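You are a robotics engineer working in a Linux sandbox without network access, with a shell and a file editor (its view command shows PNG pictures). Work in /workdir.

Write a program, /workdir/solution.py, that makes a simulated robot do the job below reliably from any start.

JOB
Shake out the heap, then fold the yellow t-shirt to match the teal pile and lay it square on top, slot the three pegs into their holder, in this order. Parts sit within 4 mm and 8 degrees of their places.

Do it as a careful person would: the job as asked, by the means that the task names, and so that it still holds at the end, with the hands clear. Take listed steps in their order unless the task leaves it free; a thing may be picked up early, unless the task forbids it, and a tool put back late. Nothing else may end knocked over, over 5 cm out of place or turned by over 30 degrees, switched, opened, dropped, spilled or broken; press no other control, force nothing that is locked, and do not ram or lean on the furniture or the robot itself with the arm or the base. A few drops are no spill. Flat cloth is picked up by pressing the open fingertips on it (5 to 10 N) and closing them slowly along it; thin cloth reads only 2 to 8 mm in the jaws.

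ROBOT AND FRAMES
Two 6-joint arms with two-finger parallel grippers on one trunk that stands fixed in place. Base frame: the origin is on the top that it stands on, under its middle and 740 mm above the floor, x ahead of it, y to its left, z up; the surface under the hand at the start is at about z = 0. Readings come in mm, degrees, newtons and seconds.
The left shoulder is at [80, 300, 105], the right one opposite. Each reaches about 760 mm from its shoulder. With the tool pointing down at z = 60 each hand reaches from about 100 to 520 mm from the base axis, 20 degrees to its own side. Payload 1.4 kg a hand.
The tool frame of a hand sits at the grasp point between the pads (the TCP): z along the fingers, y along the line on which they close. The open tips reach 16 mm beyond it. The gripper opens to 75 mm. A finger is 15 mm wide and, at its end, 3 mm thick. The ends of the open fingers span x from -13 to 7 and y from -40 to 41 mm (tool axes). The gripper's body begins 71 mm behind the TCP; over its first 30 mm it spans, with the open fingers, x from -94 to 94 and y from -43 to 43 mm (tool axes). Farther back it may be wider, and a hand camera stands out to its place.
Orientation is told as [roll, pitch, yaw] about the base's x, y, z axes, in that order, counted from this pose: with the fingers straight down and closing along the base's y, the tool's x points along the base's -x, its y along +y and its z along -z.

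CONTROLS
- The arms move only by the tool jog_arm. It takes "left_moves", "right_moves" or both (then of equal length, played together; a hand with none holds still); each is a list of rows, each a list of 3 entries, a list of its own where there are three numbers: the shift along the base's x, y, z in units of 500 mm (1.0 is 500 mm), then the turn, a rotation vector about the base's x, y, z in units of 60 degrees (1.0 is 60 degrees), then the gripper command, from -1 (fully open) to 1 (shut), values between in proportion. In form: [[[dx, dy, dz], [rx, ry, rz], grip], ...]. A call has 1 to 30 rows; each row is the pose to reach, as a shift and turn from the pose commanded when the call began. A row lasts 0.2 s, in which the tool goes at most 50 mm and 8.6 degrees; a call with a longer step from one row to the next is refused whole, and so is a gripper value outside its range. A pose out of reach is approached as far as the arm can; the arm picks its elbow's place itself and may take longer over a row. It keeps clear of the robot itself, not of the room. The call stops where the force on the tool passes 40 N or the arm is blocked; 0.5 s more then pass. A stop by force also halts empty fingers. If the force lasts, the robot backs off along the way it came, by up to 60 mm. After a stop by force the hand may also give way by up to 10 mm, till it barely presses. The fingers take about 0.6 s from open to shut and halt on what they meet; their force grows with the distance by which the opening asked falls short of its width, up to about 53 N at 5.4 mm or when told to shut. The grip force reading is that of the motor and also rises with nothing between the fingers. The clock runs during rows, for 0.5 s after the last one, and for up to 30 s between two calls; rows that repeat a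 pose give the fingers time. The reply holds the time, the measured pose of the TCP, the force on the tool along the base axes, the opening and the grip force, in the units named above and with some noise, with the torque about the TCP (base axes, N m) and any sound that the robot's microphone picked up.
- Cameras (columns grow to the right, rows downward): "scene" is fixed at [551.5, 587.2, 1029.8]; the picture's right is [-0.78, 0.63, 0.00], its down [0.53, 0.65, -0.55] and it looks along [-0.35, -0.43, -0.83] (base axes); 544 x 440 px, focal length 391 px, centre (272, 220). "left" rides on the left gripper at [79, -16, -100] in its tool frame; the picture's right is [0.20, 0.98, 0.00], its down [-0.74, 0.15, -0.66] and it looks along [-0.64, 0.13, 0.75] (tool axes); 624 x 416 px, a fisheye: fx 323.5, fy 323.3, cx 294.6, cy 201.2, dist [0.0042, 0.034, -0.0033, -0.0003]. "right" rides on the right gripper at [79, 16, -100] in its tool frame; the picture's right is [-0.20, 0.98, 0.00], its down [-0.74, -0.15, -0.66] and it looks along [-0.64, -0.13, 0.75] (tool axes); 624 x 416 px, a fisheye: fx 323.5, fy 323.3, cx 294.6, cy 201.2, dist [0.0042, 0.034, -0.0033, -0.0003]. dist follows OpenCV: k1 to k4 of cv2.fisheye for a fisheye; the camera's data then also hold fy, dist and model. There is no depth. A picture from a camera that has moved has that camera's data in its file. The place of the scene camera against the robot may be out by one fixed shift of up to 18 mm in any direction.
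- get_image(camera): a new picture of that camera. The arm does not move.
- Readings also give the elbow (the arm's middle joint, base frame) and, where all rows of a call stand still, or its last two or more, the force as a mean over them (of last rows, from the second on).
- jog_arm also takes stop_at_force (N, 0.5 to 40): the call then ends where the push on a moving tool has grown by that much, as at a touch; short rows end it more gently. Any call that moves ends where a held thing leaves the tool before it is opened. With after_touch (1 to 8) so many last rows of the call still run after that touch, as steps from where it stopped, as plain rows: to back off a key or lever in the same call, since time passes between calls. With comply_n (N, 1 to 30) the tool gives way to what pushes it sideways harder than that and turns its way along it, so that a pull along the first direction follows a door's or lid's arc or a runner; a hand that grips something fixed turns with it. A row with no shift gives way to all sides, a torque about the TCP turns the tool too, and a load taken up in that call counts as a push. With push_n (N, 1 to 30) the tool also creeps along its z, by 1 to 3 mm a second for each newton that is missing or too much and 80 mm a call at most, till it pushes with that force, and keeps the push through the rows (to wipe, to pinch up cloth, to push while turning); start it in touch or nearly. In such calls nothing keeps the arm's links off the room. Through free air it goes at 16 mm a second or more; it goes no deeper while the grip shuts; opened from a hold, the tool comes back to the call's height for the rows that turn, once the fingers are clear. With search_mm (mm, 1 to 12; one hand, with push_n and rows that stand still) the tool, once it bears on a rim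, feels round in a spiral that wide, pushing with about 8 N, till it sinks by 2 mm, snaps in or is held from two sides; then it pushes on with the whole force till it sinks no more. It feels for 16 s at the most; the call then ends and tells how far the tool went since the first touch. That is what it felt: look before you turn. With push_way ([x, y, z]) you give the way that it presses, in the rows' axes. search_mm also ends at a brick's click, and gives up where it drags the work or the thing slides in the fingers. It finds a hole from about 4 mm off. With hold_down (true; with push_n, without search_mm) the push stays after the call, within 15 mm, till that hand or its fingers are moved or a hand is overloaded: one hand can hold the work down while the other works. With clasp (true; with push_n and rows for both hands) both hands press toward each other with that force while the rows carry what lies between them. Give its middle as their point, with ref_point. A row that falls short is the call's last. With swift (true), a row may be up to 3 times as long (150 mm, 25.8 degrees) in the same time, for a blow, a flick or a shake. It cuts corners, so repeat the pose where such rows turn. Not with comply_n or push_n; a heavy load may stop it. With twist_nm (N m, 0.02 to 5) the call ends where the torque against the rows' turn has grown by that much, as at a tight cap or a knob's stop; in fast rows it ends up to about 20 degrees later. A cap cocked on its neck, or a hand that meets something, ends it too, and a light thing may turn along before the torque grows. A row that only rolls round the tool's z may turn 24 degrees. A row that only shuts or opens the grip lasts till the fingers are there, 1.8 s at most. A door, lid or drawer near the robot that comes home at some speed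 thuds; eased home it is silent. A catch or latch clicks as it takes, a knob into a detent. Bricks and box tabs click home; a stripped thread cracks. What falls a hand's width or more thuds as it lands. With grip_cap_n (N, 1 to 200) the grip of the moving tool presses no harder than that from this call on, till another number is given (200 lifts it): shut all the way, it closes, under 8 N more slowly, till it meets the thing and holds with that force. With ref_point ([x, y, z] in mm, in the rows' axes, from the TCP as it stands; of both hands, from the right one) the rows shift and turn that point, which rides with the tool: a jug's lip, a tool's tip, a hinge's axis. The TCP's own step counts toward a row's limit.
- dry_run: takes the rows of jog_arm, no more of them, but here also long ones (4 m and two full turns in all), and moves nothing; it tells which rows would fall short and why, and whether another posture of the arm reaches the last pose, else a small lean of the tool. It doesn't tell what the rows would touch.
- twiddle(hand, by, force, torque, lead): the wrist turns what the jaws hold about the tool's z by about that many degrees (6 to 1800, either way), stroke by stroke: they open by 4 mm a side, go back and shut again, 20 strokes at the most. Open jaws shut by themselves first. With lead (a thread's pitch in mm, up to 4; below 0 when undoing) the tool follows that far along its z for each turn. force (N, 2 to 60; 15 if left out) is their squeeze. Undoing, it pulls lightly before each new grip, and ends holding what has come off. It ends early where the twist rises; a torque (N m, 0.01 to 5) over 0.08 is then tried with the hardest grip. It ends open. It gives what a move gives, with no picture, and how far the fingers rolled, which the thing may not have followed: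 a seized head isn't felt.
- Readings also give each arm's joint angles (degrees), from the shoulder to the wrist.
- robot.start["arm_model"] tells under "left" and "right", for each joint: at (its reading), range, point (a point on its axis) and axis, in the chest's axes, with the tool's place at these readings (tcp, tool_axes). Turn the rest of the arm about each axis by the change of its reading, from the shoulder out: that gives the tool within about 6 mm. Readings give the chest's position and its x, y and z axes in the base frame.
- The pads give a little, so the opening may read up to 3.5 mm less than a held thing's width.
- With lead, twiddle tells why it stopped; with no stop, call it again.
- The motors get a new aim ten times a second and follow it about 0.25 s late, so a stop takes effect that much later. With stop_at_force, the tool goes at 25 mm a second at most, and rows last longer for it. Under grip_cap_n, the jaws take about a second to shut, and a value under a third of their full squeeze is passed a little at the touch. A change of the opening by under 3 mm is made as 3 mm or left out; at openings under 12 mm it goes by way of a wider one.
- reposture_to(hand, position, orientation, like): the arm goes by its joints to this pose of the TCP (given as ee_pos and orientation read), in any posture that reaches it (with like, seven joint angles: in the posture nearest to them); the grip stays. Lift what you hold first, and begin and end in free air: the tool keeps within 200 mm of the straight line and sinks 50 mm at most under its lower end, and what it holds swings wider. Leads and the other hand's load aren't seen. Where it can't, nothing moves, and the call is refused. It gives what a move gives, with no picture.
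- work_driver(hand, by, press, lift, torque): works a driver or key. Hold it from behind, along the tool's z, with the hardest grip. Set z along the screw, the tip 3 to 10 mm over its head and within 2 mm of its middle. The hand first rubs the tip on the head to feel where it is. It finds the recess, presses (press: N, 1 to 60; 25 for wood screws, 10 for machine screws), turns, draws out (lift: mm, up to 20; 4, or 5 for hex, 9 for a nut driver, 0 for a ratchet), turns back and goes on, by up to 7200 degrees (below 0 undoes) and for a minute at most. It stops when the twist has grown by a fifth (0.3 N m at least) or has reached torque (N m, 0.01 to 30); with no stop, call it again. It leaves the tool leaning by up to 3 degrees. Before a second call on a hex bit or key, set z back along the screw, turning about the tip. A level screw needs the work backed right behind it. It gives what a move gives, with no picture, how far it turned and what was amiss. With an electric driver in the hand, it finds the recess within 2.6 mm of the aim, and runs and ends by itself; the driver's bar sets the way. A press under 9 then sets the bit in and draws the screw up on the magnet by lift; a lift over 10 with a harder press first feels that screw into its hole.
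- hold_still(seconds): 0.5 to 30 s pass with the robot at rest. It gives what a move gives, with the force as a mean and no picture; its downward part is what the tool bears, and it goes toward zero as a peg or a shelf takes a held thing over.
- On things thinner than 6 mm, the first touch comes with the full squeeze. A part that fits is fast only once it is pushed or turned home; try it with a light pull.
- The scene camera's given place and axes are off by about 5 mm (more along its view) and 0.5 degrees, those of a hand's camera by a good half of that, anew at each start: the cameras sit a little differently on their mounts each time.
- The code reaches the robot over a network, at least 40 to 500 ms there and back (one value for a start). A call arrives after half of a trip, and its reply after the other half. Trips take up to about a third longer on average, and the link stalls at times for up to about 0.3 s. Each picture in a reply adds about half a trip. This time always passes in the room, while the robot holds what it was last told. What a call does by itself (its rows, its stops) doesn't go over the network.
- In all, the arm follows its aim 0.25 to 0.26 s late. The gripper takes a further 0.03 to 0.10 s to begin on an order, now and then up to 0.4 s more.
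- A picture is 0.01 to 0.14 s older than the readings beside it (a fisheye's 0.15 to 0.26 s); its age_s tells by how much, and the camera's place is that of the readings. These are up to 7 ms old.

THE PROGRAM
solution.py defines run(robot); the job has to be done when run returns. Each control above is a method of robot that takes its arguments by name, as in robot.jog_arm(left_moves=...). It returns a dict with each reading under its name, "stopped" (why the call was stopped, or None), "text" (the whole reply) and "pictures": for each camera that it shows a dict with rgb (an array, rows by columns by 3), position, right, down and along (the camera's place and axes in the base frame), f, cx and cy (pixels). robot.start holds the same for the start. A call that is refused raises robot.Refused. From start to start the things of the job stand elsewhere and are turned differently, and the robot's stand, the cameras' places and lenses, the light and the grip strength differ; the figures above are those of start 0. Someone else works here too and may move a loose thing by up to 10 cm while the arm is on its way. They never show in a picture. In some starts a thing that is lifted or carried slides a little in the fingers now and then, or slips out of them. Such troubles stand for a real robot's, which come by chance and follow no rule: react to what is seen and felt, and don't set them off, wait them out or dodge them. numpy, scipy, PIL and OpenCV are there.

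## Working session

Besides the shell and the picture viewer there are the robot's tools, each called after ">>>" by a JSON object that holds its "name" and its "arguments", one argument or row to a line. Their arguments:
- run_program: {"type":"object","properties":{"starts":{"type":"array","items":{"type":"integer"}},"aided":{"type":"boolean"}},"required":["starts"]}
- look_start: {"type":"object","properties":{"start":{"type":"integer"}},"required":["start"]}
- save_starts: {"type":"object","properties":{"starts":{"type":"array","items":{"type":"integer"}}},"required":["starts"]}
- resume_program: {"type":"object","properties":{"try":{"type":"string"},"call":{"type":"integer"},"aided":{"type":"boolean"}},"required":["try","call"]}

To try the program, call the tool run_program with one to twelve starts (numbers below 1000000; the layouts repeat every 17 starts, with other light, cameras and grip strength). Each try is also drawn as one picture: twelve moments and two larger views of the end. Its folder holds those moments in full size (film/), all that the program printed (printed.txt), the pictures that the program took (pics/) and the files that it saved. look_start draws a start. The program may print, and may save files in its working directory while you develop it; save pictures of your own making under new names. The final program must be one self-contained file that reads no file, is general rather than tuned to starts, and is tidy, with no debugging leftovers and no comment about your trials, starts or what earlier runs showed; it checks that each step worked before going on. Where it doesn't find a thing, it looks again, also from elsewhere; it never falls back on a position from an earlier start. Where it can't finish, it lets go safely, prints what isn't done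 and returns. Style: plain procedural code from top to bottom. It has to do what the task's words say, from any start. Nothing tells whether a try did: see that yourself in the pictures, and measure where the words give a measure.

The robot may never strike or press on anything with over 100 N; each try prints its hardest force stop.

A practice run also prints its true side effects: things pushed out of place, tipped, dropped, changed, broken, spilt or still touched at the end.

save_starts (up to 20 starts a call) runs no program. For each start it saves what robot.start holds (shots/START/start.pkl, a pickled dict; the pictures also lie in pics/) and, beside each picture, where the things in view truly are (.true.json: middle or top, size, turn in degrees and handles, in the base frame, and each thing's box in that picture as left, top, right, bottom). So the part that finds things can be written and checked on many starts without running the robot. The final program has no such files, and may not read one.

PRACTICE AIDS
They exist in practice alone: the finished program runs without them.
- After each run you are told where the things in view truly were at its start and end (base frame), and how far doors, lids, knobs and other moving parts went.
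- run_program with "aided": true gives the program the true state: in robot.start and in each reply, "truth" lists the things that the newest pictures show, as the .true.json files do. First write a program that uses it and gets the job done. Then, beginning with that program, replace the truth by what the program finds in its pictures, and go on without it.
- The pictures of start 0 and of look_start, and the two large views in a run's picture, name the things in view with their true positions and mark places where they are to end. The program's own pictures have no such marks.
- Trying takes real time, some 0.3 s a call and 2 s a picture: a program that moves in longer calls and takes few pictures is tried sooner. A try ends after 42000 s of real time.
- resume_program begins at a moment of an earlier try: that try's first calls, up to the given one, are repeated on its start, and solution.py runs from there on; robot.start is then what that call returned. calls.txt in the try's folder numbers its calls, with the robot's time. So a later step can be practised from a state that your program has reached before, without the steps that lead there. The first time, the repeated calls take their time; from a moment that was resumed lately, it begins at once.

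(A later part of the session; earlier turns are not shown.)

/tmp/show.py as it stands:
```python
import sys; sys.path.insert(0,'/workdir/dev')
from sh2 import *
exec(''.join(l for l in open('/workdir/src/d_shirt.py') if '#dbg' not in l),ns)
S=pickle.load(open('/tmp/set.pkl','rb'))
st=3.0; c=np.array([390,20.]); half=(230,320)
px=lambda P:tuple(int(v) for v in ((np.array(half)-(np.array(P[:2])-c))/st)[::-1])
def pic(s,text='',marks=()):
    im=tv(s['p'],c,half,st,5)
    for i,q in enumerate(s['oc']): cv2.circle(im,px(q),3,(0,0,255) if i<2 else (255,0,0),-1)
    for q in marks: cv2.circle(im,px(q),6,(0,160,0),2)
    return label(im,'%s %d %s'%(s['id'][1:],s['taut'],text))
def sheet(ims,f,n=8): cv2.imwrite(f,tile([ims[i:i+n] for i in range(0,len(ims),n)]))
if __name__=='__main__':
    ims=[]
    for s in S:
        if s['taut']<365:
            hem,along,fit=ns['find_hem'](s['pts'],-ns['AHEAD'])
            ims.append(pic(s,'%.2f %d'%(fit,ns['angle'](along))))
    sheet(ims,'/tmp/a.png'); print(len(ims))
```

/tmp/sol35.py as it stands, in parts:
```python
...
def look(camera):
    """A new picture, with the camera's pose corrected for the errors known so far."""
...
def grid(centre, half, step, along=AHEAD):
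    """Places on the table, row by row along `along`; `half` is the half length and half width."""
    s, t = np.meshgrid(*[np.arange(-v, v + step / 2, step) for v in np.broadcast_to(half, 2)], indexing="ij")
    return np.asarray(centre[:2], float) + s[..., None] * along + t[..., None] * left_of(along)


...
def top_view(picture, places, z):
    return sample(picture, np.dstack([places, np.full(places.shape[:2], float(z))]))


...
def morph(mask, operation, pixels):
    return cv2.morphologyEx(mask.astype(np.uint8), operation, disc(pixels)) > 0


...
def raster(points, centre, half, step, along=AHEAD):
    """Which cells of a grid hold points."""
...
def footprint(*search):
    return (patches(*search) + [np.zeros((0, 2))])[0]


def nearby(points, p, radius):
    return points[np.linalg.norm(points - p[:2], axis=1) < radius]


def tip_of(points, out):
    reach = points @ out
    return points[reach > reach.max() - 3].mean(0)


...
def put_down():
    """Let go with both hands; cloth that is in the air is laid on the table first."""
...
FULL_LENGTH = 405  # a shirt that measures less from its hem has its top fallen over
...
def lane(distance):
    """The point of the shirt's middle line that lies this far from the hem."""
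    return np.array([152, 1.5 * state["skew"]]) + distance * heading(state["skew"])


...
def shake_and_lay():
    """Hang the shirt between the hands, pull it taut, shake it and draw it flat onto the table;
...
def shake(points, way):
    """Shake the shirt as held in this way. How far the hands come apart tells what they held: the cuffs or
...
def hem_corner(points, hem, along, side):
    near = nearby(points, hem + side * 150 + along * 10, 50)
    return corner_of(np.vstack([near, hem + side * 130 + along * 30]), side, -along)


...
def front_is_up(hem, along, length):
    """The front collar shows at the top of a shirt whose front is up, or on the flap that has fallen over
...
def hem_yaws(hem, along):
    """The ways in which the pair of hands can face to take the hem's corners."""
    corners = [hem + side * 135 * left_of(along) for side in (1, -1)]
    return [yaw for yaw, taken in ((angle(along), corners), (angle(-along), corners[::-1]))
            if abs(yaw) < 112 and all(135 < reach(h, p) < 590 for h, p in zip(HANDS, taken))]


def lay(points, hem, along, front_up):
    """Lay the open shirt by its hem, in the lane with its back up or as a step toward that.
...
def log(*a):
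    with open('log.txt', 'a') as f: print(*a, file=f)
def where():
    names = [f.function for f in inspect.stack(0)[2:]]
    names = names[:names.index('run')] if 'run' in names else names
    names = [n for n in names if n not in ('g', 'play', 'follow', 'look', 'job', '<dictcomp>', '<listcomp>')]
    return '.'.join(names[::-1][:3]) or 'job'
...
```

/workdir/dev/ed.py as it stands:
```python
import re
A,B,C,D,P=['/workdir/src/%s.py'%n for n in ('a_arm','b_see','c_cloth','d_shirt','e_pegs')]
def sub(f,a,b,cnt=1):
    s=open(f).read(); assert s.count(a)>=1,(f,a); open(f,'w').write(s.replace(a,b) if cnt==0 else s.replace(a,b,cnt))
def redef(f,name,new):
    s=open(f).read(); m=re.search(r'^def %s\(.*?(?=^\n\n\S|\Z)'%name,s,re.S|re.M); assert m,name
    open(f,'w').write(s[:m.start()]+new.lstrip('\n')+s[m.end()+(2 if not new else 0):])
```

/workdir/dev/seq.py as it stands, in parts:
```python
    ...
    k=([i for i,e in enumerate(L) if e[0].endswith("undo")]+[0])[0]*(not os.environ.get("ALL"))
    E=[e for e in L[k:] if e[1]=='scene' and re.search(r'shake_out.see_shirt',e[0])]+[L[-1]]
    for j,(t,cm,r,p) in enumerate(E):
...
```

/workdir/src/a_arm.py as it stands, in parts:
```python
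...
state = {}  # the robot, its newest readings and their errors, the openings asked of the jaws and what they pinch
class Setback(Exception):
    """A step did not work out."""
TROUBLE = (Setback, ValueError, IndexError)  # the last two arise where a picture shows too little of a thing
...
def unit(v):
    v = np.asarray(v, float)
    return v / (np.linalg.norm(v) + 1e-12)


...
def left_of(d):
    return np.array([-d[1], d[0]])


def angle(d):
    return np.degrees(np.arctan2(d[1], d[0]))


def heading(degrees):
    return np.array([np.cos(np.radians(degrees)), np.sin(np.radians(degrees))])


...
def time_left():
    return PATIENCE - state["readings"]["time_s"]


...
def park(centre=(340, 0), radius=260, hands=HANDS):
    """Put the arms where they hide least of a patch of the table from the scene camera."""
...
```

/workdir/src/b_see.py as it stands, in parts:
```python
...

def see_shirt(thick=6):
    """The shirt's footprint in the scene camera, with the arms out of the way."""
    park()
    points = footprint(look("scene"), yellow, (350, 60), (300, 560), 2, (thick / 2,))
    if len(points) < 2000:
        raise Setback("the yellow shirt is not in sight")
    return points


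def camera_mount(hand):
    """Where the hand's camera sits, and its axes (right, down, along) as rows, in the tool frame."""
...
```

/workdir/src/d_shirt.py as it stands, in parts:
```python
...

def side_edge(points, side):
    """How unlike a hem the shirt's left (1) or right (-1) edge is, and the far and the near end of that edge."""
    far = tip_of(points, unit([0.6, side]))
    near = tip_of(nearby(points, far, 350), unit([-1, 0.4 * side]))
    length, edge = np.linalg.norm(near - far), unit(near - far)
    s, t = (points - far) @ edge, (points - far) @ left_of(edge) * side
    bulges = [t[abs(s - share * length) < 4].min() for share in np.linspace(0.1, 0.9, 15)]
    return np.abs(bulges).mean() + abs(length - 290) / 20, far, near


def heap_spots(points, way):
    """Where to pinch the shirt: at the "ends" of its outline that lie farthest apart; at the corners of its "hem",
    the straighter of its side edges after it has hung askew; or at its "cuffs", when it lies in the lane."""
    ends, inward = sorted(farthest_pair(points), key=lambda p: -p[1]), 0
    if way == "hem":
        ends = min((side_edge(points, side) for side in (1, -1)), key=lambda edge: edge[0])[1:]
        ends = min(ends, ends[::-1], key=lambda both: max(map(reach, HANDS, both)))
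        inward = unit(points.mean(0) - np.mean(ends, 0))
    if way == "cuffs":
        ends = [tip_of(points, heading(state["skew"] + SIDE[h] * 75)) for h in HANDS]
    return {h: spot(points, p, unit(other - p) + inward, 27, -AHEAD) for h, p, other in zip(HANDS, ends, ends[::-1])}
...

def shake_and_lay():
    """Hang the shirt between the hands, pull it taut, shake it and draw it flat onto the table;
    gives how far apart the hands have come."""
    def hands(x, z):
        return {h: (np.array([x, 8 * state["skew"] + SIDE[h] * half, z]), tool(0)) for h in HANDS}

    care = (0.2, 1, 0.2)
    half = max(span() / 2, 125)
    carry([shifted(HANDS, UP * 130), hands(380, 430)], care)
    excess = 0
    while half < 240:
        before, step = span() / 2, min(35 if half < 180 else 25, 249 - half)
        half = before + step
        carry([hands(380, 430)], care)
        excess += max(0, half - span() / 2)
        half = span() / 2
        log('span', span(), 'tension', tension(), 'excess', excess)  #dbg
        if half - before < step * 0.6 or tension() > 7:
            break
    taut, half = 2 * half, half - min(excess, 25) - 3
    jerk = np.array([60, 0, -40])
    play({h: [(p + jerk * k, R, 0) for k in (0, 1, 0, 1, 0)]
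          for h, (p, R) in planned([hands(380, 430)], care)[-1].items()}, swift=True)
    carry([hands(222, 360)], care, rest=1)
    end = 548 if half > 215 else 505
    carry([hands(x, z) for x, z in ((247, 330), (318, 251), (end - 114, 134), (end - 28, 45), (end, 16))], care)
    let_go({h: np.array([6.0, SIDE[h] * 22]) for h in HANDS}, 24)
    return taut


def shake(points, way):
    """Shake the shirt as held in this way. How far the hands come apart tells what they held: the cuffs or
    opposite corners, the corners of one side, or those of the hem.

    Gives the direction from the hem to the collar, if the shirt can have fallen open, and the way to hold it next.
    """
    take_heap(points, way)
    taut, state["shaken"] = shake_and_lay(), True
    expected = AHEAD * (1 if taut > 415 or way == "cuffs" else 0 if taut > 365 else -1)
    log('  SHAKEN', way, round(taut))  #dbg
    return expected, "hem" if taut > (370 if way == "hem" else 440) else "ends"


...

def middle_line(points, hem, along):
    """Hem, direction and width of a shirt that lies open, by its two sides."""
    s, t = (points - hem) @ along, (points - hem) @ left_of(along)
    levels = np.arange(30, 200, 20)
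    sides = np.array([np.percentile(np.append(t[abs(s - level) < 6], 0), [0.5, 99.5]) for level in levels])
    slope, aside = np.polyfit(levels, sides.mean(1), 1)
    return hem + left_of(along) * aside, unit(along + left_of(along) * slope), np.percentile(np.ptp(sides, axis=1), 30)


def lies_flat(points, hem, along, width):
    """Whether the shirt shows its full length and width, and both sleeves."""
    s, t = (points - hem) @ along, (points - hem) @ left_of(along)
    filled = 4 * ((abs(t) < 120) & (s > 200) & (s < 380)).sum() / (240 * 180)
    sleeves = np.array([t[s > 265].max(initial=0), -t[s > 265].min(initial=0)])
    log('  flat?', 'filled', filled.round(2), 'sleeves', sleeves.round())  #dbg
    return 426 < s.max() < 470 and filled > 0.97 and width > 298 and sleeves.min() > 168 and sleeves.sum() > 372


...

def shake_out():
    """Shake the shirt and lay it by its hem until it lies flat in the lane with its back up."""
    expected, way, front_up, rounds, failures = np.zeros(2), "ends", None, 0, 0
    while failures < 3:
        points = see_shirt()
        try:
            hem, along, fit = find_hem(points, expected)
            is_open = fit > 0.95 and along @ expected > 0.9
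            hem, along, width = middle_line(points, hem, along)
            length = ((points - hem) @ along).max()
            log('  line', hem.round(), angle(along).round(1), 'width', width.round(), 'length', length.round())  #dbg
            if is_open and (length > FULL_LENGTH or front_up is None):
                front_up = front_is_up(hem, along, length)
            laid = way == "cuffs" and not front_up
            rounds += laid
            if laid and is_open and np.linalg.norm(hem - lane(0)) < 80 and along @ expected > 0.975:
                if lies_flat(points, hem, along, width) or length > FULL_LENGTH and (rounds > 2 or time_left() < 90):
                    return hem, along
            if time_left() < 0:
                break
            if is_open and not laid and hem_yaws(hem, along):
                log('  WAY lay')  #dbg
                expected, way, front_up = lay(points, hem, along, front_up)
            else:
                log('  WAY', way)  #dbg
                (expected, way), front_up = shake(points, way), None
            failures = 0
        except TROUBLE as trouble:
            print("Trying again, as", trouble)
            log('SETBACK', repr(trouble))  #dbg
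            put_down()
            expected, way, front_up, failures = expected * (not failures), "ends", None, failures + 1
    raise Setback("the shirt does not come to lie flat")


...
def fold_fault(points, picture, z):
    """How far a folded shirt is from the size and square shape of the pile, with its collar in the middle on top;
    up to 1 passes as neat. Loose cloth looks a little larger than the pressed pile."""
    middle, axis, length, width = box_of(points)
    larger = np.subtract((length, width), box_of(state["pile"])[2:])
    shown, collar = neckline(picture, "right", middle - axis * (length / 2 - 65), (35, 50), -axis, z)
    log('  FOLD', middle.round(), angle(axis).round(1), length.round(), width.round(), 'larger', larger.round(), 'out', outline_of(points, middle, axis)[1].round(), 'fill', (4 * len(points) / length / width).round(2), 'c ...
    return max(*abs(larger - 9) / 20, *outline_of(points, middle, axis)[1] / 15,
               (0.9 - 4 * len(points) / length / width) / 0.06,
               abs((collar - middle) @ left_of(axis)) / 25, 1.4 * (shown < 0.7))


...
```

```bash
cd /workdir; cat src/e_pegs.py
```

```text
# ---------------------------------------------------------------- pegs and holder

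SLOTS = (30.0, 0.0, -30.0)  # places of the slots across the holder
SLOT_FLOOR, RAIL_TOP = 8, 16
GRIP_HEIGHT = 8.5  # of the fingertips over a held peg's underside, so that they stay above the rails
SUNK = 4.9  # a peg that has gone down this far from the rails is in its slot
TABLE_END = 575  # beyond this x the cameras see the room


def greenness(view):
    r, g, b = view[..., 0], view[..., 1], view[..., 2]
    return (g - r - np.maximum(0, b - g + 8)) / (g + 30)


def redness(view):
    r, g, b = view[..., 0], view[..., 1], view[..., 2]
    return (r - g - 2.5 * np.maximum(0, g - b)) / (r + 30) - 0.12


def green(view, step):
    return (greenness(view) > 0.03) & (view[..., 2] - view[..., 0] < 0.8 * (view[..., 1] - view[..., 0]))


def green_block(view, step):
    """Green, without the fringe of the teal pile, and with the slots between the holder's rails filled in."""
    pile = morph(morph(teal(view, step), cv2.MORPH_OPEN, 40 / step), cv2.MORPH_DILATE, 14 / step)
    return morph(green(view, step) & ~pile, cv2.MORPH_CLOSE, 30 / step)


def red(view, step):
    return (redness(view) > 0.08) & (view[..., 0] > 70)


def pink(view):
    """Red, even where glare has bleached it."""
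    r, g, b = view[..., 0], view[..., 1], view[..., 2]
    return r - g - 1.5 * np.maximum(0, g - b) > 6


def holder_shape(hit):
    """How far inside the holder's green parts each line of sight passes; `hit` gives its x and y at a height."""
    levels = [hit(z) for z in (SLOT_FLOOR, RAIL_TOP)]
    outline = np.max([np.minimum(47 - abs(x), 50 - abs(y)) for x, y in levels], 0)
    slots = [np.min([np.minimum(41 - abs(x), 7.8 - abs(y - slot)) for x, y in levels], 0) for slot in SLOTS]
    return np.minimum(outline, -np.max(slots, 0))


def peg_shape(hit, layers=((0.5, 10), (3, 28), (8.5, 38), (14, 28), (16.5, 10))):
    """Likewise for a peg; each layer has a height and tells how far the tapered end reaches there."""
    levels = [(hit(z), length) for z, length in layers]
    return np.max([np.minimum(np.minimum(38 + x, length - x), 6 - abs(y)) for (x, y), length in levels], 0)


def slotted_peg_shape(hit):
    return peg_shape(hit, ((6.5, 36), (8.5, 38), (14, 28), (16.5, 10)))


def placed(frame, places, z):
    """Points for a grid of places at one height in the frame of a pose."""
    return frame[0] + np.dstack([places, np.full(places.shape[:2], z)]) @ frame[1].T


def fit(picture, colour, shape, guess, half, doubt):
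    """Pose of a thing, near a guess, at which its shape covers the pixels of its colour best, and the misfit.

    `doubt` tells how far the guess may be off: shifts and turns along the thing's own axes.
    """
    p, R = guess
    points = placed(guess, grid((0, 0), half, 1), 10)
    view = sample(picture, points)
    strength = colour(view)
    dim = view.max(-1) < 0.42 * np.percentile(view.max(-1), 70)
    glare = (view.min(-1) > 215) | ((view.min(-1) > 150) & (redness(view) > -0.1))
    hidden = (dim & (strength < 0.1)) | glare | (red(view, 1) & (colour is greenness))
    clear = ~morph(hidden, cv2.MORPH_DILATE, 3)
    target = np.clip(0.4 + 5 * strength, 0, 1)
    eye, doubt = np.array(picture["position"], float), np.array(doubt, float)

    def moved(change):
        return p + R @ (change * doubt)[:3], R @ cv2.Rodrigues(np.radians((change * doubt)[3:]))[0]

    def misfit(change, blur, used):
        q, S = moved(change)
        origin, sight = (eye - q) @ S, (points[used] - eye) @ S
        inside = shape(lambda z: (origin[:2] + sight[:, :2] * (z - origin[2]) / sight[:, 2:]).T)
        wrong = 0.5 + 0.5 * np.tanh(inside / blur) - target[used]
        return np.concatenate([np.tanh(1.5 * wrong) * blur / 1.5, change * 2.5])

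    change = np.zeros(6)
    for blur, skip in ((5, 3), (2, 2), (0.8, 1)):
        used = clear & (np.indices(clear.shape) % skip == 0).all(0)
        found = least_squares(misfit, change, args=(blur, used), max_nfev=12)
        change = found.x
    state['fit'] = view, target, clear, np.arctanh(misfit(change, 0.8, np.ones(clear.shape, bool))[:-6].reshape(clear.shape) * 1.5 / .8) / 1.5 + target  #dbg
    return moved(change), (abs(found.fun) > 0.38).sum() / max(1200, target[used].sum())


def combined(a, b):
    """Pose b, given in the frame of pose a."""
    return a[0] + a[1] @ b[0], a[1] @ b[1]


def inverse(a):
    return -a[1].T @ a[0], a[1].T


def level(p, yaw):
    return at(p, SLOT_FLOOR), turn(UP, yaw)


def holder_in(picture, guess=None):
    """The holder's pose in a hand's picture, or None."""
    guesses = [guess] if guess else []
    for points in patches(picture, green_block, np.array(picture["position"]) + [80, 0, 0], 300, 2, (12,)):
        centre, axis, length, width = box_of(points)
        if 60 < min(length, width) and max(length, width) < 135:
            guesses += [(at(centre, 0), turn(UP, angle(axis) + extra)) for extra in (0, 90, -90)]
    for start in guesses:
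        if start[1][0, 0] > -0.1:
            holder, misfit = fit(picture, greenness, holder_shape, start, 64, (10, 10, 10, 3, 3, 6))
            log('  holder', show(holder), 'misfit', round(misfit, 3))  #dbg
            stayed = start is guess and np.linalg.norm(holder[0] - guess[0]) < 8
            if misfit < (0.42 if stayed else 0.2):
                return holder
    return None


def pegs_in(picture, centre, half):
    """Rough poses of the pegs in a picture, by their near ends, since glare may bleach the far ones."""
    found = []
    for points in patches(picture, red, centre, half, 1, (20,)):
        middle, axis, length, width = box_of(points)
        if width > length:
            axis, length, width = left_of(axis) * np.sign(-axis[1]), width, length
        log('  red', middle.round(), round(angle(axis)), round(length), round(width))  #dbg
        if 16 < length < 110 and width < 36 and middle[0] - axis[0] * length / 2 < TABLE_END - 15:
            found.append(level(middle + axis * (40 - length / 2), angle(axis)))
    return found


def seat(holder, slot):
    return combined(holder, (np.array([0, slot, SLOT_FLOOR]), np.eye(3)))


def peg_in_slot(picture, holder, slot):
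    """The pose of the peg that covers a slot, if one does, and whether it lies flat in it."""
    place = seat(holder, slot)
    if pink(sample(picture, placed(place, grid((-15, 0), (18, 5), 1), 14))).mean() < 0.15:
        return None, False
    peg, misfit = fit(picture, redness, slotted_peg_shape, place, (50, 14), (5, 5, 0.3, 0.2, 0.3, 5))
    off = combined(inverse(place), peg)
    aside = abs(off[0][1]) + 38 * abs(off[1][1, 0])
    log('  seated', slot, show(off), 'aside', aside.round(1), 'misfit', round(misfit, 3))  #dbg
    return peg, misfit < 0.25 and abs(off[0][0]) < 6 and aside < 6


def upright(places, yaw):
    """Tool axes with which the right hand reaches these places, its jaws level and closing across `yaw`."""
    return plan({"right": (np.array(places), tool(yaw))}, SAME_SLOPE)[0]["right"]


def find_holder():
    """Roughly where the scene camera shows the holder."""
    for radius in (200, 320):
        park((450, -380), radius)
        for points in patches(look("scene"), green_block, (400, -200), (200, 560), 2, (12,)):
            if all(75 < size < 160 for size in box_of(points)[2:]):
                return box_of(points)[0]
    raise Setback("the peg holder is not in sight")


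def survey_pegs():
    """The holder, its empty slots and the pegs that are not yet in it, seen from aside and above."""
    holder, loose = None, []
    for shift in ((-70, -90), (-70, -170), (-60, 110), (-70, -280), (-150, -60), (-70, -20)):
        place = at(state["holder"] + shift, 105)
        fly({"right": (place, upright([place], 0))}, 105, 0)
        picture = look("right")
        seen = holder_in(picture)
        if seen:
            holder, state["holder"] = seen, seen[0][:2]
            slots = {slot: peg_in_slot(picture, holder, slot) for slot in SLOTS}
            covering = [peg for peg, _ in slots.values() if peg]
            loose = [peg for peg, seated in slots.values() if peg and not seated]
        elif not holder:
            state["holder"] = find_holder()
            continue
        margin = (60, 14) if seen else (70, 45)
        loose += [peg for peg in pegs_in(picture, place, 280)
                  if all(abs(combined(inverse(other), peg)[0][:2] / margin).max() > 1 for other in covering)]
        if loose or len(covering) == len(SLOTS):
            return holder, [slot for slot, (peg, _) in slots.items() if not peg], loose
    raise Setback("the holder or a peg is not in sight")


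def touch_down():
    """Lower the right hand till it bears on something; gives its height."""
    for _ in range(4):
        z = pose("right")[0][2]
        go(shifted(["right"], 0), rest=6, push_n=7, push_way=[0, 0, -1])
        if z - pose("right")[0][2] < 4:
            break
    return pose("right")[0][2]


def holds_peg():
    return state["opening"]["right"] == 0 and reading("right", "grip_width") > 8


def pick_peg(peg, holder, heights):
    """Take a peg by its middle, at the first of these heights over the ground that works; gives its pose in the hand."""
    hand = "right"
    for _ in range(4):
        R = upright([at(peg[0], 8), at(peg[0], 50), at(holder[0], 50)], angle(peg[1][:, 0]))
        fly({hand: (at(peg[0], 55) + 8 * peg[1][:, 0], R)}, 70, 32)
        picture, before = look(hand), peg
        guesses = [peg] + sorted(pegs_in(picture, peg[0], 130), key=lambda other: np.linalg.norm(other[0] - peg[0]))[:1]
        peg, misfit = min((fit(picture, redness, peg_shape, guess, (55, 16), (8, 5, 1, 0.3, 0.5, 8)) for guess in guesses),
                          key=lambda found: found[1])
        log('  peg', show(peg), 'misfit', round(misfit, 3), 'was', show(before))  #dbg
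        if misfit > 0.5:
            raise Setback("the peg is not where it was seen")
        if np.linalg.norm((peg[0] - before[0])[:2]) < 20:
            break
    R = turn(UP, angle(peg[1][:, 0]) - angle(before[1][:, 0])) @ R
    go({hand: (at(peg[0], 36), R)}, rest=1)
    go({hand: (at(peg[0], 14 + sag(R)), R)}, step=24)
    ground = touch_down()
    for height in heights:
        goal = at(peg[0], ground + height), R
        for _ in range(3):
            go({hand: goal}, opening=32)
            if np.linalg.norm((pose(hand)[0] - goal[0]) * (0.5, 0.5, 1)) < 1.3:
                break
        go(shifted([hand], 0), opening=0, rest=3)
        p, axes = pose(hand)
        log('  ground', round(ground, 1), 'delta', round(p[2] - ground, 1))  #dbg
        if holds_peg():
            return combined(inverse((p, axes)), (at(p, ground), axes_from(np.cross(axes[:, 1], UP), -axes[:, 2])))
        go(shifted([hand], 0), opening=32, rest=2)
    raise Setback("the fingers missed the peg")


def end_gap(picture, holder, y):
    """How far behind the holder's near edge a peg begins that rests on the rails at y."""
    peg = redness(sample(picture, placed(holder, grid((-27, y), (25, 3), 0.25), RAIL_TOP)))
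    wall = greenness(sample(picture, placed(holder, grid((-27, y), (25, 8), 0.25), SLOT_FLOOR)))
    return (np.argmax(peg.mean(1) > 0) - np.argmax(wall.mean(1) > 0)) / 4


def see_held_peg(grasp, holder, slot, height=None):
    """The newest estimates of the peg's pose in the hand and of the holder's pose, from the hand's camera.

    `height` tells how far the peg is over the floor of the slot, if that is known.
    """
    picture = look("right")
    if not holds_peg():
        raise Setback("the peg slipped from the fingers")
    holder = holder_in(picture, holder)
    if not holder:
        raise Setback("the holder is not where it was seen")
    p, R = combined(pose("right"), grasp)
    if height:
        eye = np.array(picture["position"], float)
        p = eye + (p - eye) * (seat(holder, slot)[0][2] + height - eye[2]) / (p[2] - eye[2])
    peg, misfit = fit(picture, redness, peg_shape, (p, R), (55, 14), (6, 3, 0.2, 0.1, 0.3, 0.2))
    grasp = combined(inverse(pose("right")), peg)
    if height:
        x, y = combined(inverse(holder), peg)[0][:2]
        log('  gap', round(x, 1), end_gap(picture, holder, y) - 9.3)  #dbg
        holder = combined(holder, (np.array([np.clip(x + 9.3 - end_gap(picture, holder, y), -3, 10), 0, 0]), np.eye(3)))
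    log('  held', height, *map(np.round, peg_offset(grasp, holder, slot), (1, 1)), 'misfit', round(misfit, 3), 'grasp', grasp[0].round(1))  #dbg
    return grasp, holder


def peg_offset(grasp, holder, slot):
    """The held peg's shift and turn from its seat."""
    p, R = combined(inverse(seat(holder, slot)), combined(pose("right"), grasp))
    return p, angle(R[:, 0])


def rest_on_rail(grasp, holder, slot, side):
    """Set the peg on the rail to one side of its slot, where the camera shows its offset without parallax."""
    hand = "right"

    def over_rail(z):
        (p, R), (off, twist) = pose(hand), peg_offset(grasp, holder, slot)
        return {hand: (at(p + holder[1] @ ([2, 7 * side, 0] - off * [1, 1, 0]), z), turn(UP, -twist) @ R)}

    p, R = pose(hand)
    clear = max(p[2] + 15, SLOT_FLOOR + GRIP_HEIGHT + sag(R) + 30)
    go({hand: (at(p, clear), R)}, step=20)
    for _ in range(4):
        go(over_rail(clear), step=30)
        grasp, holder = see_held_peg(grasp, holder, slot)
        if np.linalg.norm(over_rail(clear)[hand][0] - pose(hand)[0]) < 6:
            break
    go(over_rail(pose(hand)[0][2] - np.clip(peg_offset(grasp, holder, slot)[0][2] - 10, 8, 20)), step=12)
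    touch_down()
    return see_held_peg(grasp, holder, slot, RAIL_TOP - SLOT_FLOOR)


def corner_first(grasp, holder, slot, side):
    """Dip a near corner of the peg into the slot, slide it to the slot's side and set the peg upright there;
    tells whether it has sunk to the floor."""
    hand = "right"
    (p, R), twist = pose(hand), peg_offset(grasp, holder, slot)[1]
    origin, axes = seat(holder, slot)
    corner = combined(combined((p, R), grasp), (np.array([-38, 6.5 * side, 0]), np.eye(3)))[0]

    def tipped(x, y, rise, roll=18, pitch=4):
        swing = turn(axes[:, 0], -side * roll) @ turn(axes[:, 1], -pitch) @ turn(UP, -twist)
        place = at(origin + axes @ [x - 38, side * y, RAIL_TOP - SLOT_FLOOR], corner[2] + rise)
        return {hand: (place + swing @ (p - corner), swing @ R)}

    go(shifted([hand], UP * 12), tipped(4.5, 1, 10), step=8)
    go(tipped(1.5, 4, 2), step=5)
    rise = touch_down() - tipped(1.5, 4, 0)[hand][0][2]
    push = {"step": 3, "rest": 3, "push_n": 4, "push_way": [0, 0, -1]}
    go(tipped(0, 4, rise), tipped(0, 18, rise, pitch=0), tipped(0, 15, rise, 0, 0), wait=1, **push)
    if 1.5 < p[2] - pose(hand)[0][2] < SUNK:
        log('  half sunk', round(p[2] - pose(hand)[0][2], 1), 'at', peg_offset(grasp, holder, slot)[0].round(1))  #dbg
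        go(shifted([hand], -7 * np.sign(peg_offset(grasp, holder, slot)[0][0] + 1) * axes[:, 0]), **push)
    log('  SANK', round(p[2] - pose(hand)[0][2], 1), 'at', peg_offset(grasp, holder, slot)[0].round(1))  #dbg
    return p[2] - pose(hand)[0][2] > SUNK


def insert_peg(grasp, holder, slot):
    for _ in range(4):
        side = state["side"] = -state["side"]
        grasp, holder = rest_on_rail(grasp, holder, slot, -side)
        if corner_first(grasp, holder, slot, side):
            go(shifted(["right"], -side * 4 * holder[1][:, 1]))
            return release_peg()
    raise Setback("the peg does not go into its slot")


def release_peg():
    go(shifted(["right"], 0), opening=26, rest=2)
    go(shifted(["right"], -pose("right")[1][:, 2] * 45), step=20)


def set_down(place):
    """Lay the held peg down; one that is held on its side is rolled upright."""
    hand = "right"
    p, R = pose(hand)
    rolled = turn(np.cross(R[:, 1], UP), -62 if reading(hand, "grip_width") > 14.5 else 0) @ R
    go({hand: (at(p, 60), R)}, {hand: (at(place, 60), R)}, {hand: (at(place, 60), rolled)}, step=30)
    go({hand: (at(place, 22), rolled)}, step=20)
    touch_down()
    release_peg()


def slot_pegs():
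    """Put the loose pegs into the empty slots until all three are seen to sit in them.

    A peg that lies on the holder or on its side is first laid down properly beside the holder.
    """
    state.update(holder=find_holder(), side=1)
    for _ in range(8):
        holder, empty, loose = survey_pegs()
        if not loose:
            return
        peg, *others = sorted(loose, key=lambda other: np.linalg.norm(other[0] - holder[0]))
        on_holder = abs(combined(inverse(holder), peg)[0][:2]).max() < 52
        free = next(p for p in (holder[0] + holder[1] @ [-25, y, 0] for y in range(100, 500, 50))
                    if all(np.linalg.norm(other[0] - p) > 48 for other in others))
        try:
            grasp = pick_peg(peg, holder, (1.5,) if on_holder else (GRIP_HEIGHT, 1.5))
            if np.linalg.norm(grasp[0]) < 4.5 or reading("right", "grip_width") > 14.5 or not empty:
                set_down(free)
            else:
                insert_peg(grasp, holder, max(empty, key=lambda s: np.linalg.norm(seat(holder, s)[0] - peg[0])))
        except TROUBLE as setback:
            print("Trying again, as", setback)
            log('SETBACK', setback)  #dbg
            if holds_peg():
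                set_down(free)
            else:
                release_peg()
    raise Setback("not all pegs are in the holder")
```

```bash
cd /workdir; cat /tmp/t1.py; cat > /tmp/t5.py <<'E'
import sys; sys.path.insert(0,'/tmp')
from show import *
g=ns; ims=[]
for s in S:
    if s['taut']<365:
        P=s['pts']; d=np.percentile(P[:,0],99.5)-P[:,0]; levels=np.arange(25,210,25)
        try:
            sides=np.array([np.percentile(np.append(P[abs(d-l)<5,1],P[:,1].mean()),[0.5,99.5]) for l in levels])
        except Exception as e: print(e); continue
        fit=np.polyfit(levels,sides,1); res=abs(sides-(fit[0]*levels[:,None]+fit[1])).max()
        true=(s['oc'][:2,0].min()>P[:,0].max()-70)
        hem,along,f=g['find_hem'](P,-g['AHEAD'])
        ims.append((res,pic(s,'r%.0f w%.0f %.2f %d'%(res,np.ptp(sides,axis=1)[:3].mean(),f,g['angle'](along))),true))
        print(s['id'],s['way'],s['taut'],true,'res %.0f'%res,'w',np.ptp(sides,axis=1).round()[[0,3,7]],'slopes',fit[0].round(2),'fit %.2f %d'%(f,g['angle'](along)),'len %.0f'%d.max(),'open',round(s['open'],2))
ims.sort(key=lambda i:i[0]); sheet([i[1] for i in ims],'/tmp/a.png')
E
python /tmp/t5.py | sort -k4,4 -k6,6n
```

```text
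import sys; sys.path.insert(0,'/tmp')
from show import *
R=[]
for s in S:
    if s['taut']<365:
        P=s['pts']; oc=s['oc']; true=oc[:2,0].min()>440 and oc[2:,0].max()<400
        x0=np.percentile(P[:,0],98)
        lv=np.arange(25,200,12); sides=np.array([np.percentile(np.append(P[abs(x0-P[:,0]-l)<6,1],P[:,1].mean()),[.5,99.5]) for l in lv])
        res=[np.abs(sides[:,k]-np.polyval(np.polyfit(lv,sides[:,k],1),lv)).max() for k in (0,1)]
        w=np.ptp(sides,axis=1)
        R.append((true,round(max(res)),s['id'],s['taut'],'w',w[[1,5,9,14]].round().astype(int).tolist(),'len',round(np.ptp(P[:,0])),'area',len(P)*4//1000, 'fit',round(ns['find_hem'](P,-ns['AHEAD'])[2],2)))
for r in sorted(R): print(*r)
035_51#292 hem 362 False res 6 w [334. 300. 266.] slopes [-0.23 -0.64] fit 0.93 178 len 310 open 0.53
034_25#250 ? 338 False res 10 w [323. 322. 290.] slopes [0.35 0.11] fit 1.00 -177 len 318 open 0.59
035_54#352 hem 360 False res 11 w [331. 361. 369.] slopes [-0.16 -0.01] fit 0.95 -1 len 324 open 0.66
035_59#343 cuffs 342 False res 11 w [340. 320. 304.] slopes [-0.02 -0.21] fit 1.03 -174 len 386 open 0.72
035_61#340 cuffs 332 False res 11 w [310. 320. 322.] slopes [-0.01 -0.  ] fit 1.04 -178 len 334 open 0.66
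034_17#126 ? 352 False res 13 w [330. 359. 347.] slopes [-0.11 -0.11] fit 0.87 -177 len 336 open 0.63
035_58#216 ends 321 False res 14 w [331. 285. 189.] slopes [0.82 0.01] fit 0.97 178 len 296 open 0.45
034_29#56 ? 335 False res 17 w [290. 285. 330.] slopes [0.09 0.28] fit 0.94 2 len 352 open 0.64
035_62#240 hem 317 False res 18 w [310. 326. 312.] slopes [0.4  0.31] fit 1.01 177 len 328 open 0.67
035_51#321 hem 314 False res 20 w [310. 306. 322.] slopes [-0.  0.] fit 1.01 -178 len 314 open 0.61
035_51#396 hem 357 False res 20 w [322. 291. 289.] slopes [0.31 0.12] fit 0.97 175 len 344 open 0.61
034_18#38 ? 340 False res 21 w [323. 324. 207.] slopes [ 0.61 -0.12] fit 1.02 -178 len 296 open 0.47
034_33#42 ? 345 False res 21 w [365. 279. 134.] slopes [ 1.07 -0.33] fit 0.85 178 len 262 open 0.35
035_62#372 hem 331 False res 21 w [255. 260. 298.] slopes [-0.21 -0.06] fit 0.90 83 len 358 open 0.63
033_1#269 ? 353 False res 22 w [308. 252. 250.] slopes [ 0.06 -0.15] fit 0.96 81 len 320 open 0.55
035_57#229 hem 251 False res 22 w [214. 217. 226.] slopes [-0.08 -0.08] fit 0.95 91 len 316 open 0.49
033_4#196 ? 358 False res 23 w [361. 322. 223.] slopes [ 0.12 -0.7 ] fit 0.91 175 len 222 open 0.46
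035_65#289 hem 228 False res 25 w [212. 244. 304.] slopes [-0.4   0.11] fit 0.91 -100 len 332 open 0.56
034_33#138 ? 323 False res 27 w [316. 269. 322.] slopes [-0.19 -0.15] fit 1.00 175 len 344 open 0.65
035_65#232 hem 258 False res 27 w [223. 201. 244.] slopes [-0.1 -0. ] fit 0.99 98 len 340 open 0.5
033_10#271 ? 356 False res 31 w [335. 320. 314.] slopes [0.06 0.01] fit 0.94 6 len 322 open 0.66
034_17#112 ? 342 False res 35 w [349. 330. 232.] slopes [ 0.13 -0.6 ] fit 0.94 24 len 280 open 0.46
035_62#282 hem 280 False res 51 w [204. 328. 344.] slopes [-0.93 -0.35] fit 0.89 168 len 340 open 0.66
035_65#261 hem 345 False res 56 w [250. 347. 332.] slopes [-0.38 -0.13] fit 0.96 -2 len 366 open 0.71
033_6#313 ? 351 True res 3 w [296. 302. 304.] slopes [-0.03  0.01] fit 1.05 177 len 346 open 0.69
035_54#323 hem 325 True res 3 w [282. 273. 261.] slopes [ 0.07 -0.03] fit 0.99 -88 len 348 open 0.57
035_60#298 hem 270 True res 3 w [257. 261. 267.] slopes [-0.16 -0.11] fit 1.00 97 len 336 open 0.53
035_47#224 hem 347 True res 4 w [308. 302. 292.] slopes [ 0.04 -0.05] fit 1.05 179 len 374 open 0.64
035_58#286 hem 322 True res 4 w [296. 302. 312.] slopes [0.02 0.12] fit 1.03 179 len 334 open 0.63
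035_61#313 hem 338 True res 4 w [302. 290. 260.] slopes [-0.05 -0.28] fit 1.02 178 len 370 open 0.64
034_29#91 ? 349 True res 5 w [320. 310. 293.] slopes [ 0.   -0.12] fit 1.05 -177 len 346 open 0.65
035_59#313 hem 356 True res 5 w [308. 316. 314.] slopes [-0.13 -0.1 ] fit 1.05 -177 len 362 open 0.69
035_60#399 hem 276 True res 8 w [300. 282. 242.] slopes [-0.08 -0.41] fit 0.98 -177 len 340 open 0.56
033_3#272 ? 343 True res 9 w [314. 286. 291.] slopes [-0.04 -0.17] fit 1.02 -179 len 344 open 0.64
035_50#265 hem 284 True res 10 w [278. 279. 297.] slopes [-0.15  0.  ] fit 0.94 -92 len 360 open 0.69
035_50#307 hem 333 True res 10 w [323. 298. 294.] slopes [-0.04 -0.17] fit 1.05 179 len 348 open 0.7
035_54#380 hem 338 True res 11 w [312. 318. 304.] slopes [ 0. -0.] fit 1.05 176 len 348 open 0.64
035_57#259 hem 323 True res 11 w [302. 278. 270.] slopes [-0.05 -0.23] fit 0.95 177 len 352 open 0.66
035_60#328 hem 322 True res 11 w [260. 244. 206.] slopes [ 0.16 -0.14] fit 0.97 86 len 364 open 0.51
035_50#224 hem 288 True res 12 w [221. 238. 218.] slopes [-0.08 -0.13] fit 0.95 95 len 356 open 0.5
034_17#155 ? 337 True res 20 w [298. 282. 322.] slopes [0.01 0.13] fit 0.97 -179 len 352 open 0.64
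033_2#249 ? 329 True res 22 w [292. 292. 320.] slopes [-0.03  0.05] fit 1.01 -179 len 316 open 0.66
035_51#249 hem 273 True res 35 w [264. 202. 252.] slopes [0.12 0.01] fit 0.87 82 len 386 open 0.5
035_61#284 hem 321 True res 71 w [104. 224. 252.] slopes [-0.88 -0.29] fit 0.87 -70 len 356 open 0.45
```

View /tmp/a.png

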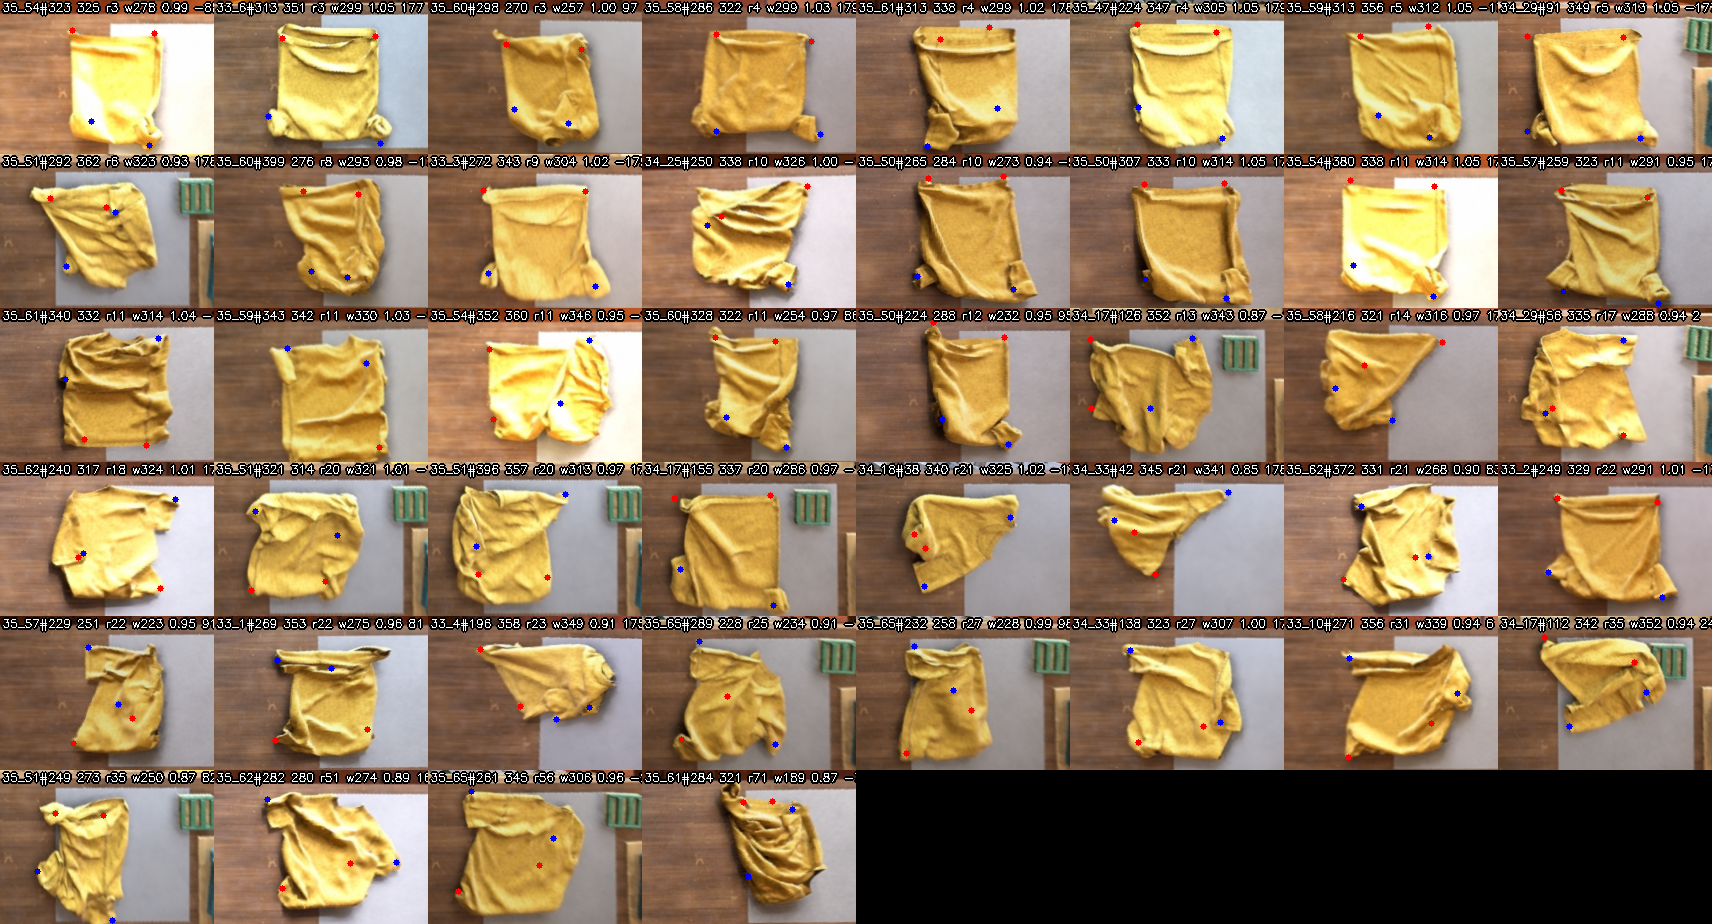

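```bash
cd /workdir; cat > /tmp/e37.py <<'E'
import sys; sys.path.insert(0,'/workdir/dev')
from ed import *
redef(B,'see_shirt','''
def see_shirt(thick=6):
    """The shirt's footprint in the scene camera, with the arms out of the way."""
    park()
    state["scene"] = look("scene")
    points = footprint(state["scene"], yellow, (350, 60), (300, 560), 2, (thick / 2,))
    if len(points) < 2000:
        raise Setback("the yellow shirt is not in sight")
    return points
''')
redef(D,'side_edge','''
def side_edge(points, side):
    """How unlike a hem the shirt's left (1) or right (-1) edge is, and the far and the near end of that edge.

    A hem is straight, and the cloth beside it is creased, but not along it as a sleeve's seams are.
    """
    far = tip_of(points, unit([0.6, side]))
    near = tip_of(nearby(points, far, 350), unit([-1, 0.4 * side]))
    misfit, edge = abs(np.linalg.norm(near - far) - 290), unit(near - far)
    s, t = (points - far) @ edge, (points - far) @ left_of(edge) * side
    bulges = [t[abs(s - level) < 4].min() for level in np.linspace(0.1, 0.9, 15) * np.linalg.norm(near - far)]
    centre = points.mean(0)
    places, cloth = grid(centre, 330, 2), morph(raster(points, centre, 330, 2), cv2.MORPH_ERODE, 9)
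    shade = np.log(top_view(state["scene"], places, 5)[..., :2].sum(-1) + 20)
    fine, coarse = [cv2.GaussianBlur(shade, (0, 0), blur) for blur in (1, 2.5)]
    outward = (places[..., 1] - centre[1]) * side * cloth
    creases, seams = abs(fine - coarse)[outward > 0], abs(np.gradient(fine, axis=1))[outward > outward.max() / 4]
    signs = np.log([np.abs(bulges).mean() + misfit / 20, creases.mean(), seams.mean()])
    return signs @ [2.2, -6, 3.6] + misfit / 50, far, near
''')
sub(D,'''def shake_and_lay():
    """Hang the shirt between the hands, pull it taut, shake it and draw it flat onto the table;
    gives how far apart the hands have come."""''','''def shake_and_lay(farthest):
    """Hang the shirt between the hands, pull it taut, shake it and draw it flat onto the table, up to
    the `farthest` x; gives how far apart the hands have come."""''')
sub(D,'end = 548 if half > 215 else 505','end = farthest if half > 215 else 505')
sub(D,'''    taut, state["shaken"] = shake_and_lay(), True
''','''    taut = shake_and_lay(530 if state["shaken"] and way != "cuffs" else 548)
    state["shaken"] = True
''')
redef(D,'find_hem','''
def between_corners(points, hem, along):
    """Middle of the hem and direction toward the collar, by the corners near a rough guess of the two."""
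    left, right = [hem_corner(points, hem, along, side * left_of(along)) for side in (1, -1)]
    log('  hem', ((left + right) / 2).round(), angle(along).round(), angle(-left_of(left - right)).round(1), 'width', np.linalg.norm(left - right).round(), 'length', ((points - hem) @ along).max().round())  #dbg
    return (left + right) / 2, -left_of(unit(left - right))


def find_hem(points, expected):
    """Middle of the hem and direction toward the collar, where the outline of the lower body fits best;
    and whether the shirt lies open there in the expected direction."""
    s, t = np.mgrid[-28:124:4, -188:192:4]
    depth = np.minimum(s, 160 - abs(t))
    weight = np.where(depth > 8, 0.2 + (depth < 36), 0) - 1.0 * (depth < -8)
    weight *= 1 + 3 * np.exp(-np.hypot(s, 160 - abs(t)) / 40)
    centre, found = points.mean(0), []
    for along in map(heading, range(0, 360, 4)):
        fits = cv2.matchTemplate(np.float32(raster(points, centre, 340, 4, along)), np.float32(weight), cv2.TM_CCORR)
        row, column = np.unravel_index(fits.argmax(), fits.shape)
        hem = centre + along * (4 * row + 28 - 340) + left_of(along) * (4 * column + 188 - 340)
        found.append((fits.max() / weight[weight > 0].sum() + 0.05 * (along @ expected > 0.94), hem, along))
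    fit, hem, along = max(found, key=lambda f: f[0])
    hem, along = between_corners(points, hem, along)
    log('  fit', round(float(fit), 2))  #dbg
    return hem, along, fit > 0.95 and along @ expected > 0.9


def sides_of(points, hem, along):
    """Distances from the hem, and how far to the left of its middle the shirt's two sides lie at each."""
    s, t = (points - hem) @ along, (points - hem) @ left_of(along)
    levels = np.arange(25, 210, 25)
    return levels, np.array([np.percentile(np.append(t[abs(s - level) < 6], 0), [0.5, 99.5]) for level in levels])


def far_hem(points, along):
    """Like `find_hem`, for a shirt that was drawn away from the robot by its hem: straight sides lead there."""
    hem = np.array([np.percentile(points[:, 0], 99.5), points[:, 1].mean()])
    levels, sides = sides_of(points, hem, along)
    slopes, ends = np.polyfit(levels, sides, 1)
    crooked = abs(sides - np.outer(levels, slopes) - ends).max()
    hem, along = between_corners(points, hem + left_of(along) * ends.mean(), along)
    log('  far hem', crooked.round(), np.ptp(sides[:3], axis=1).mean().round())  #dbg
    return hem, along, crooked < 14 and 215 < np.ptp(sides[:3], axis=1).mean() < 321 and along[0] < -0.9
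''')
redef(D,'middle_line','''
def middle_line(points, hem, along):
    """Hem, direction and width of a shirt that lies open, by its two sides."""
    levels, sides = sides_of(points, hem, along)
    slope, aside = np.polyfit(levels, sides.mean(1), 1)
    return hem + left_of(along) * aside, unit(along + left_of(along) * slope), np.percentile(np.ptp(sides, axis=1), 30)
''')
redef(D,'lies_flat','''
def lies_flat(points, hem, along, lenient):
    """Whether the shirt lies in the lane and shows its full length and, unless `lenient`, its width and sleeves."""
    hem, along, width = middle_line(points, hem, along)
    s, t = (points - hem) @ along, (points - hem) @ left_of(along)
    filled = 4 * ((abs(t) < 120) & (s > 200) & (s < 380)).sum() / (240 * 180)
    sleeves = np.array([t[s > 265].max(initial=0), -t[s > 265].min(initial=0)])
    log('  flat?', hem.round(), angle(along).round(1), 'width', width.round(), 'length', s.max().round(), 'filled', filled.round(2), 'sleeves', sleeves.round())  #dbg
    in_lane = np.linalg.norm(hem - lane(0)) < 80 and along @ heading(state["skew"]) > 0.975 and s.max() > FULL_LENGTH
    spread = 426 < s.max() < 470 and filled > 0.97 and width > 298 and sleeves.min() > 168 and sleeves.sum() > 372
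    return in_lane and (spread or lenient)
''')
redef(D,'shake_out','''
def shake_out():
    """Shake the shirt and lay it by its hem until it lies flat in the lane with its back up."""
    expected, way, front_up, rounds, failures = np.zeros(2), "ends", None, 0, 0
    while failures < 3:
        points = see_shirt()
        try:
            hem, along, is_open = (far_hem if expected[0] < -0.5 else find_hem)(points, expected)
            length = ((points - hem) @ along).max()
            if is_open and (length > FULL_LENGTH or front_up is None):
                front_up = front_is_up(hem, along, length)
            laid = way == "cuffs" and not front_up
            rounds += laid
            if laid and is_open and lies_flat(points, hem, along, rounds > 2 or time_left() < 90):
                return middle_line(points, hem, along)[:2]
            if time_left() < 0:
                break
            if is_open and not laid and hem_yaws(hem, along):
                log('  WAY lay')  #dbg
                expected, way, front_up = lay(points, hem, along, front_up)
            else:
                log('  WAY', way)  #dbg
                front_up = front_up if way == "cuffs" and is_open else None
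                expected, way = shake(points, way)
            failures = 0
        except TROUBLE as trouble:
            print("Trying again, as", trouble)
            log('SETBACK', repr(trouble))  #dbg
            put_down()
            expected, way, front_up, failures = expected * (not failures), "ends", None, failures + 1
    raise Setback("the shirt does not come to lie flat")
''')
sub(D,'abs((collar - middle) @ left_of(axis)) / 25','abs((collar - middle) @ left_of(axis)) / 34')
E
python /tmp/e37.py; cat > /tmp/t6.py <<'E'
import sys; sys.path.insert(0,'/tmp')
from show import *
g=ns; ok=[]
for s in S:
    oc=s['oc']; g['state']['scene']=s['p']
    if s['taut']>=365 and oc[:2,0].max()>470 and s['id']!='034_17#82':
        try: a,b=[g['side_edge'](s['pts'],k)[0] for k in (1,-1)]
        except ValueError: print('err'); continue
        ok.append((a<b)==(oc[oc[:2,0].argmax(),1]>s['pts'][:,1].mean()))
print(len(ok),np.mean(ok))
R=[]
for s in S:
    if s['taut']<365 and s['way']!='cuffs':
        P=s['pts']; true=(s['oc'][:2,0].min()>P[:,0].max()-70); hem,along,o=g['far_hem'](P,-g['AHEAD']); R.append((bool(true),bool(o)))
        if o: print(s['id'],true,hem.round(),round(g['angle'](along)),s['oc'][:2].mean(0).round())
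import collections; print(collections.Counter(R))
E
python /tmp/t6.py
```

```text
96 0.8958333333333334
033_3#272 True [522.  21.] -180 [509.  21.]
033_6#313 True [541.   3.] 177 [508.  -4.]
034_29#91 True [524.  72.] -178 [509. 108.]
035_47#224 True [543.   7.] 180 [534.  19.]
035_50#224 True [544.   6.] 172 [555.   1.]
035_50#265 True [543.  14.] -179 [550.  12.]
035_50#307 True [519. -10.] 180 [532.  -3.]
035_54#323 True [520.  -7.] 178 [524.   0.]
035_54#380 True [523.  13.] 177 [532.  16.]
035_57#259 True [521.  18.] 179 [500.  21.]
035_58#286 True [524.  -6.] 179 [506. -24.]
035_59#313 True [530.  -1.] -179 [526.   9.]
035_60#298 True [524.   5.] 177 [479.  -8.]
035_60#328 True [549.   6.] 172 [526.  30.]
035_60#399 True [536.  -4.] -178 [504. -10.]
035_61#313 True [536.  16.] 179 [520.  14.]
Counter({(False, False): 22, (True, True): 16, (True, False): 4})
```

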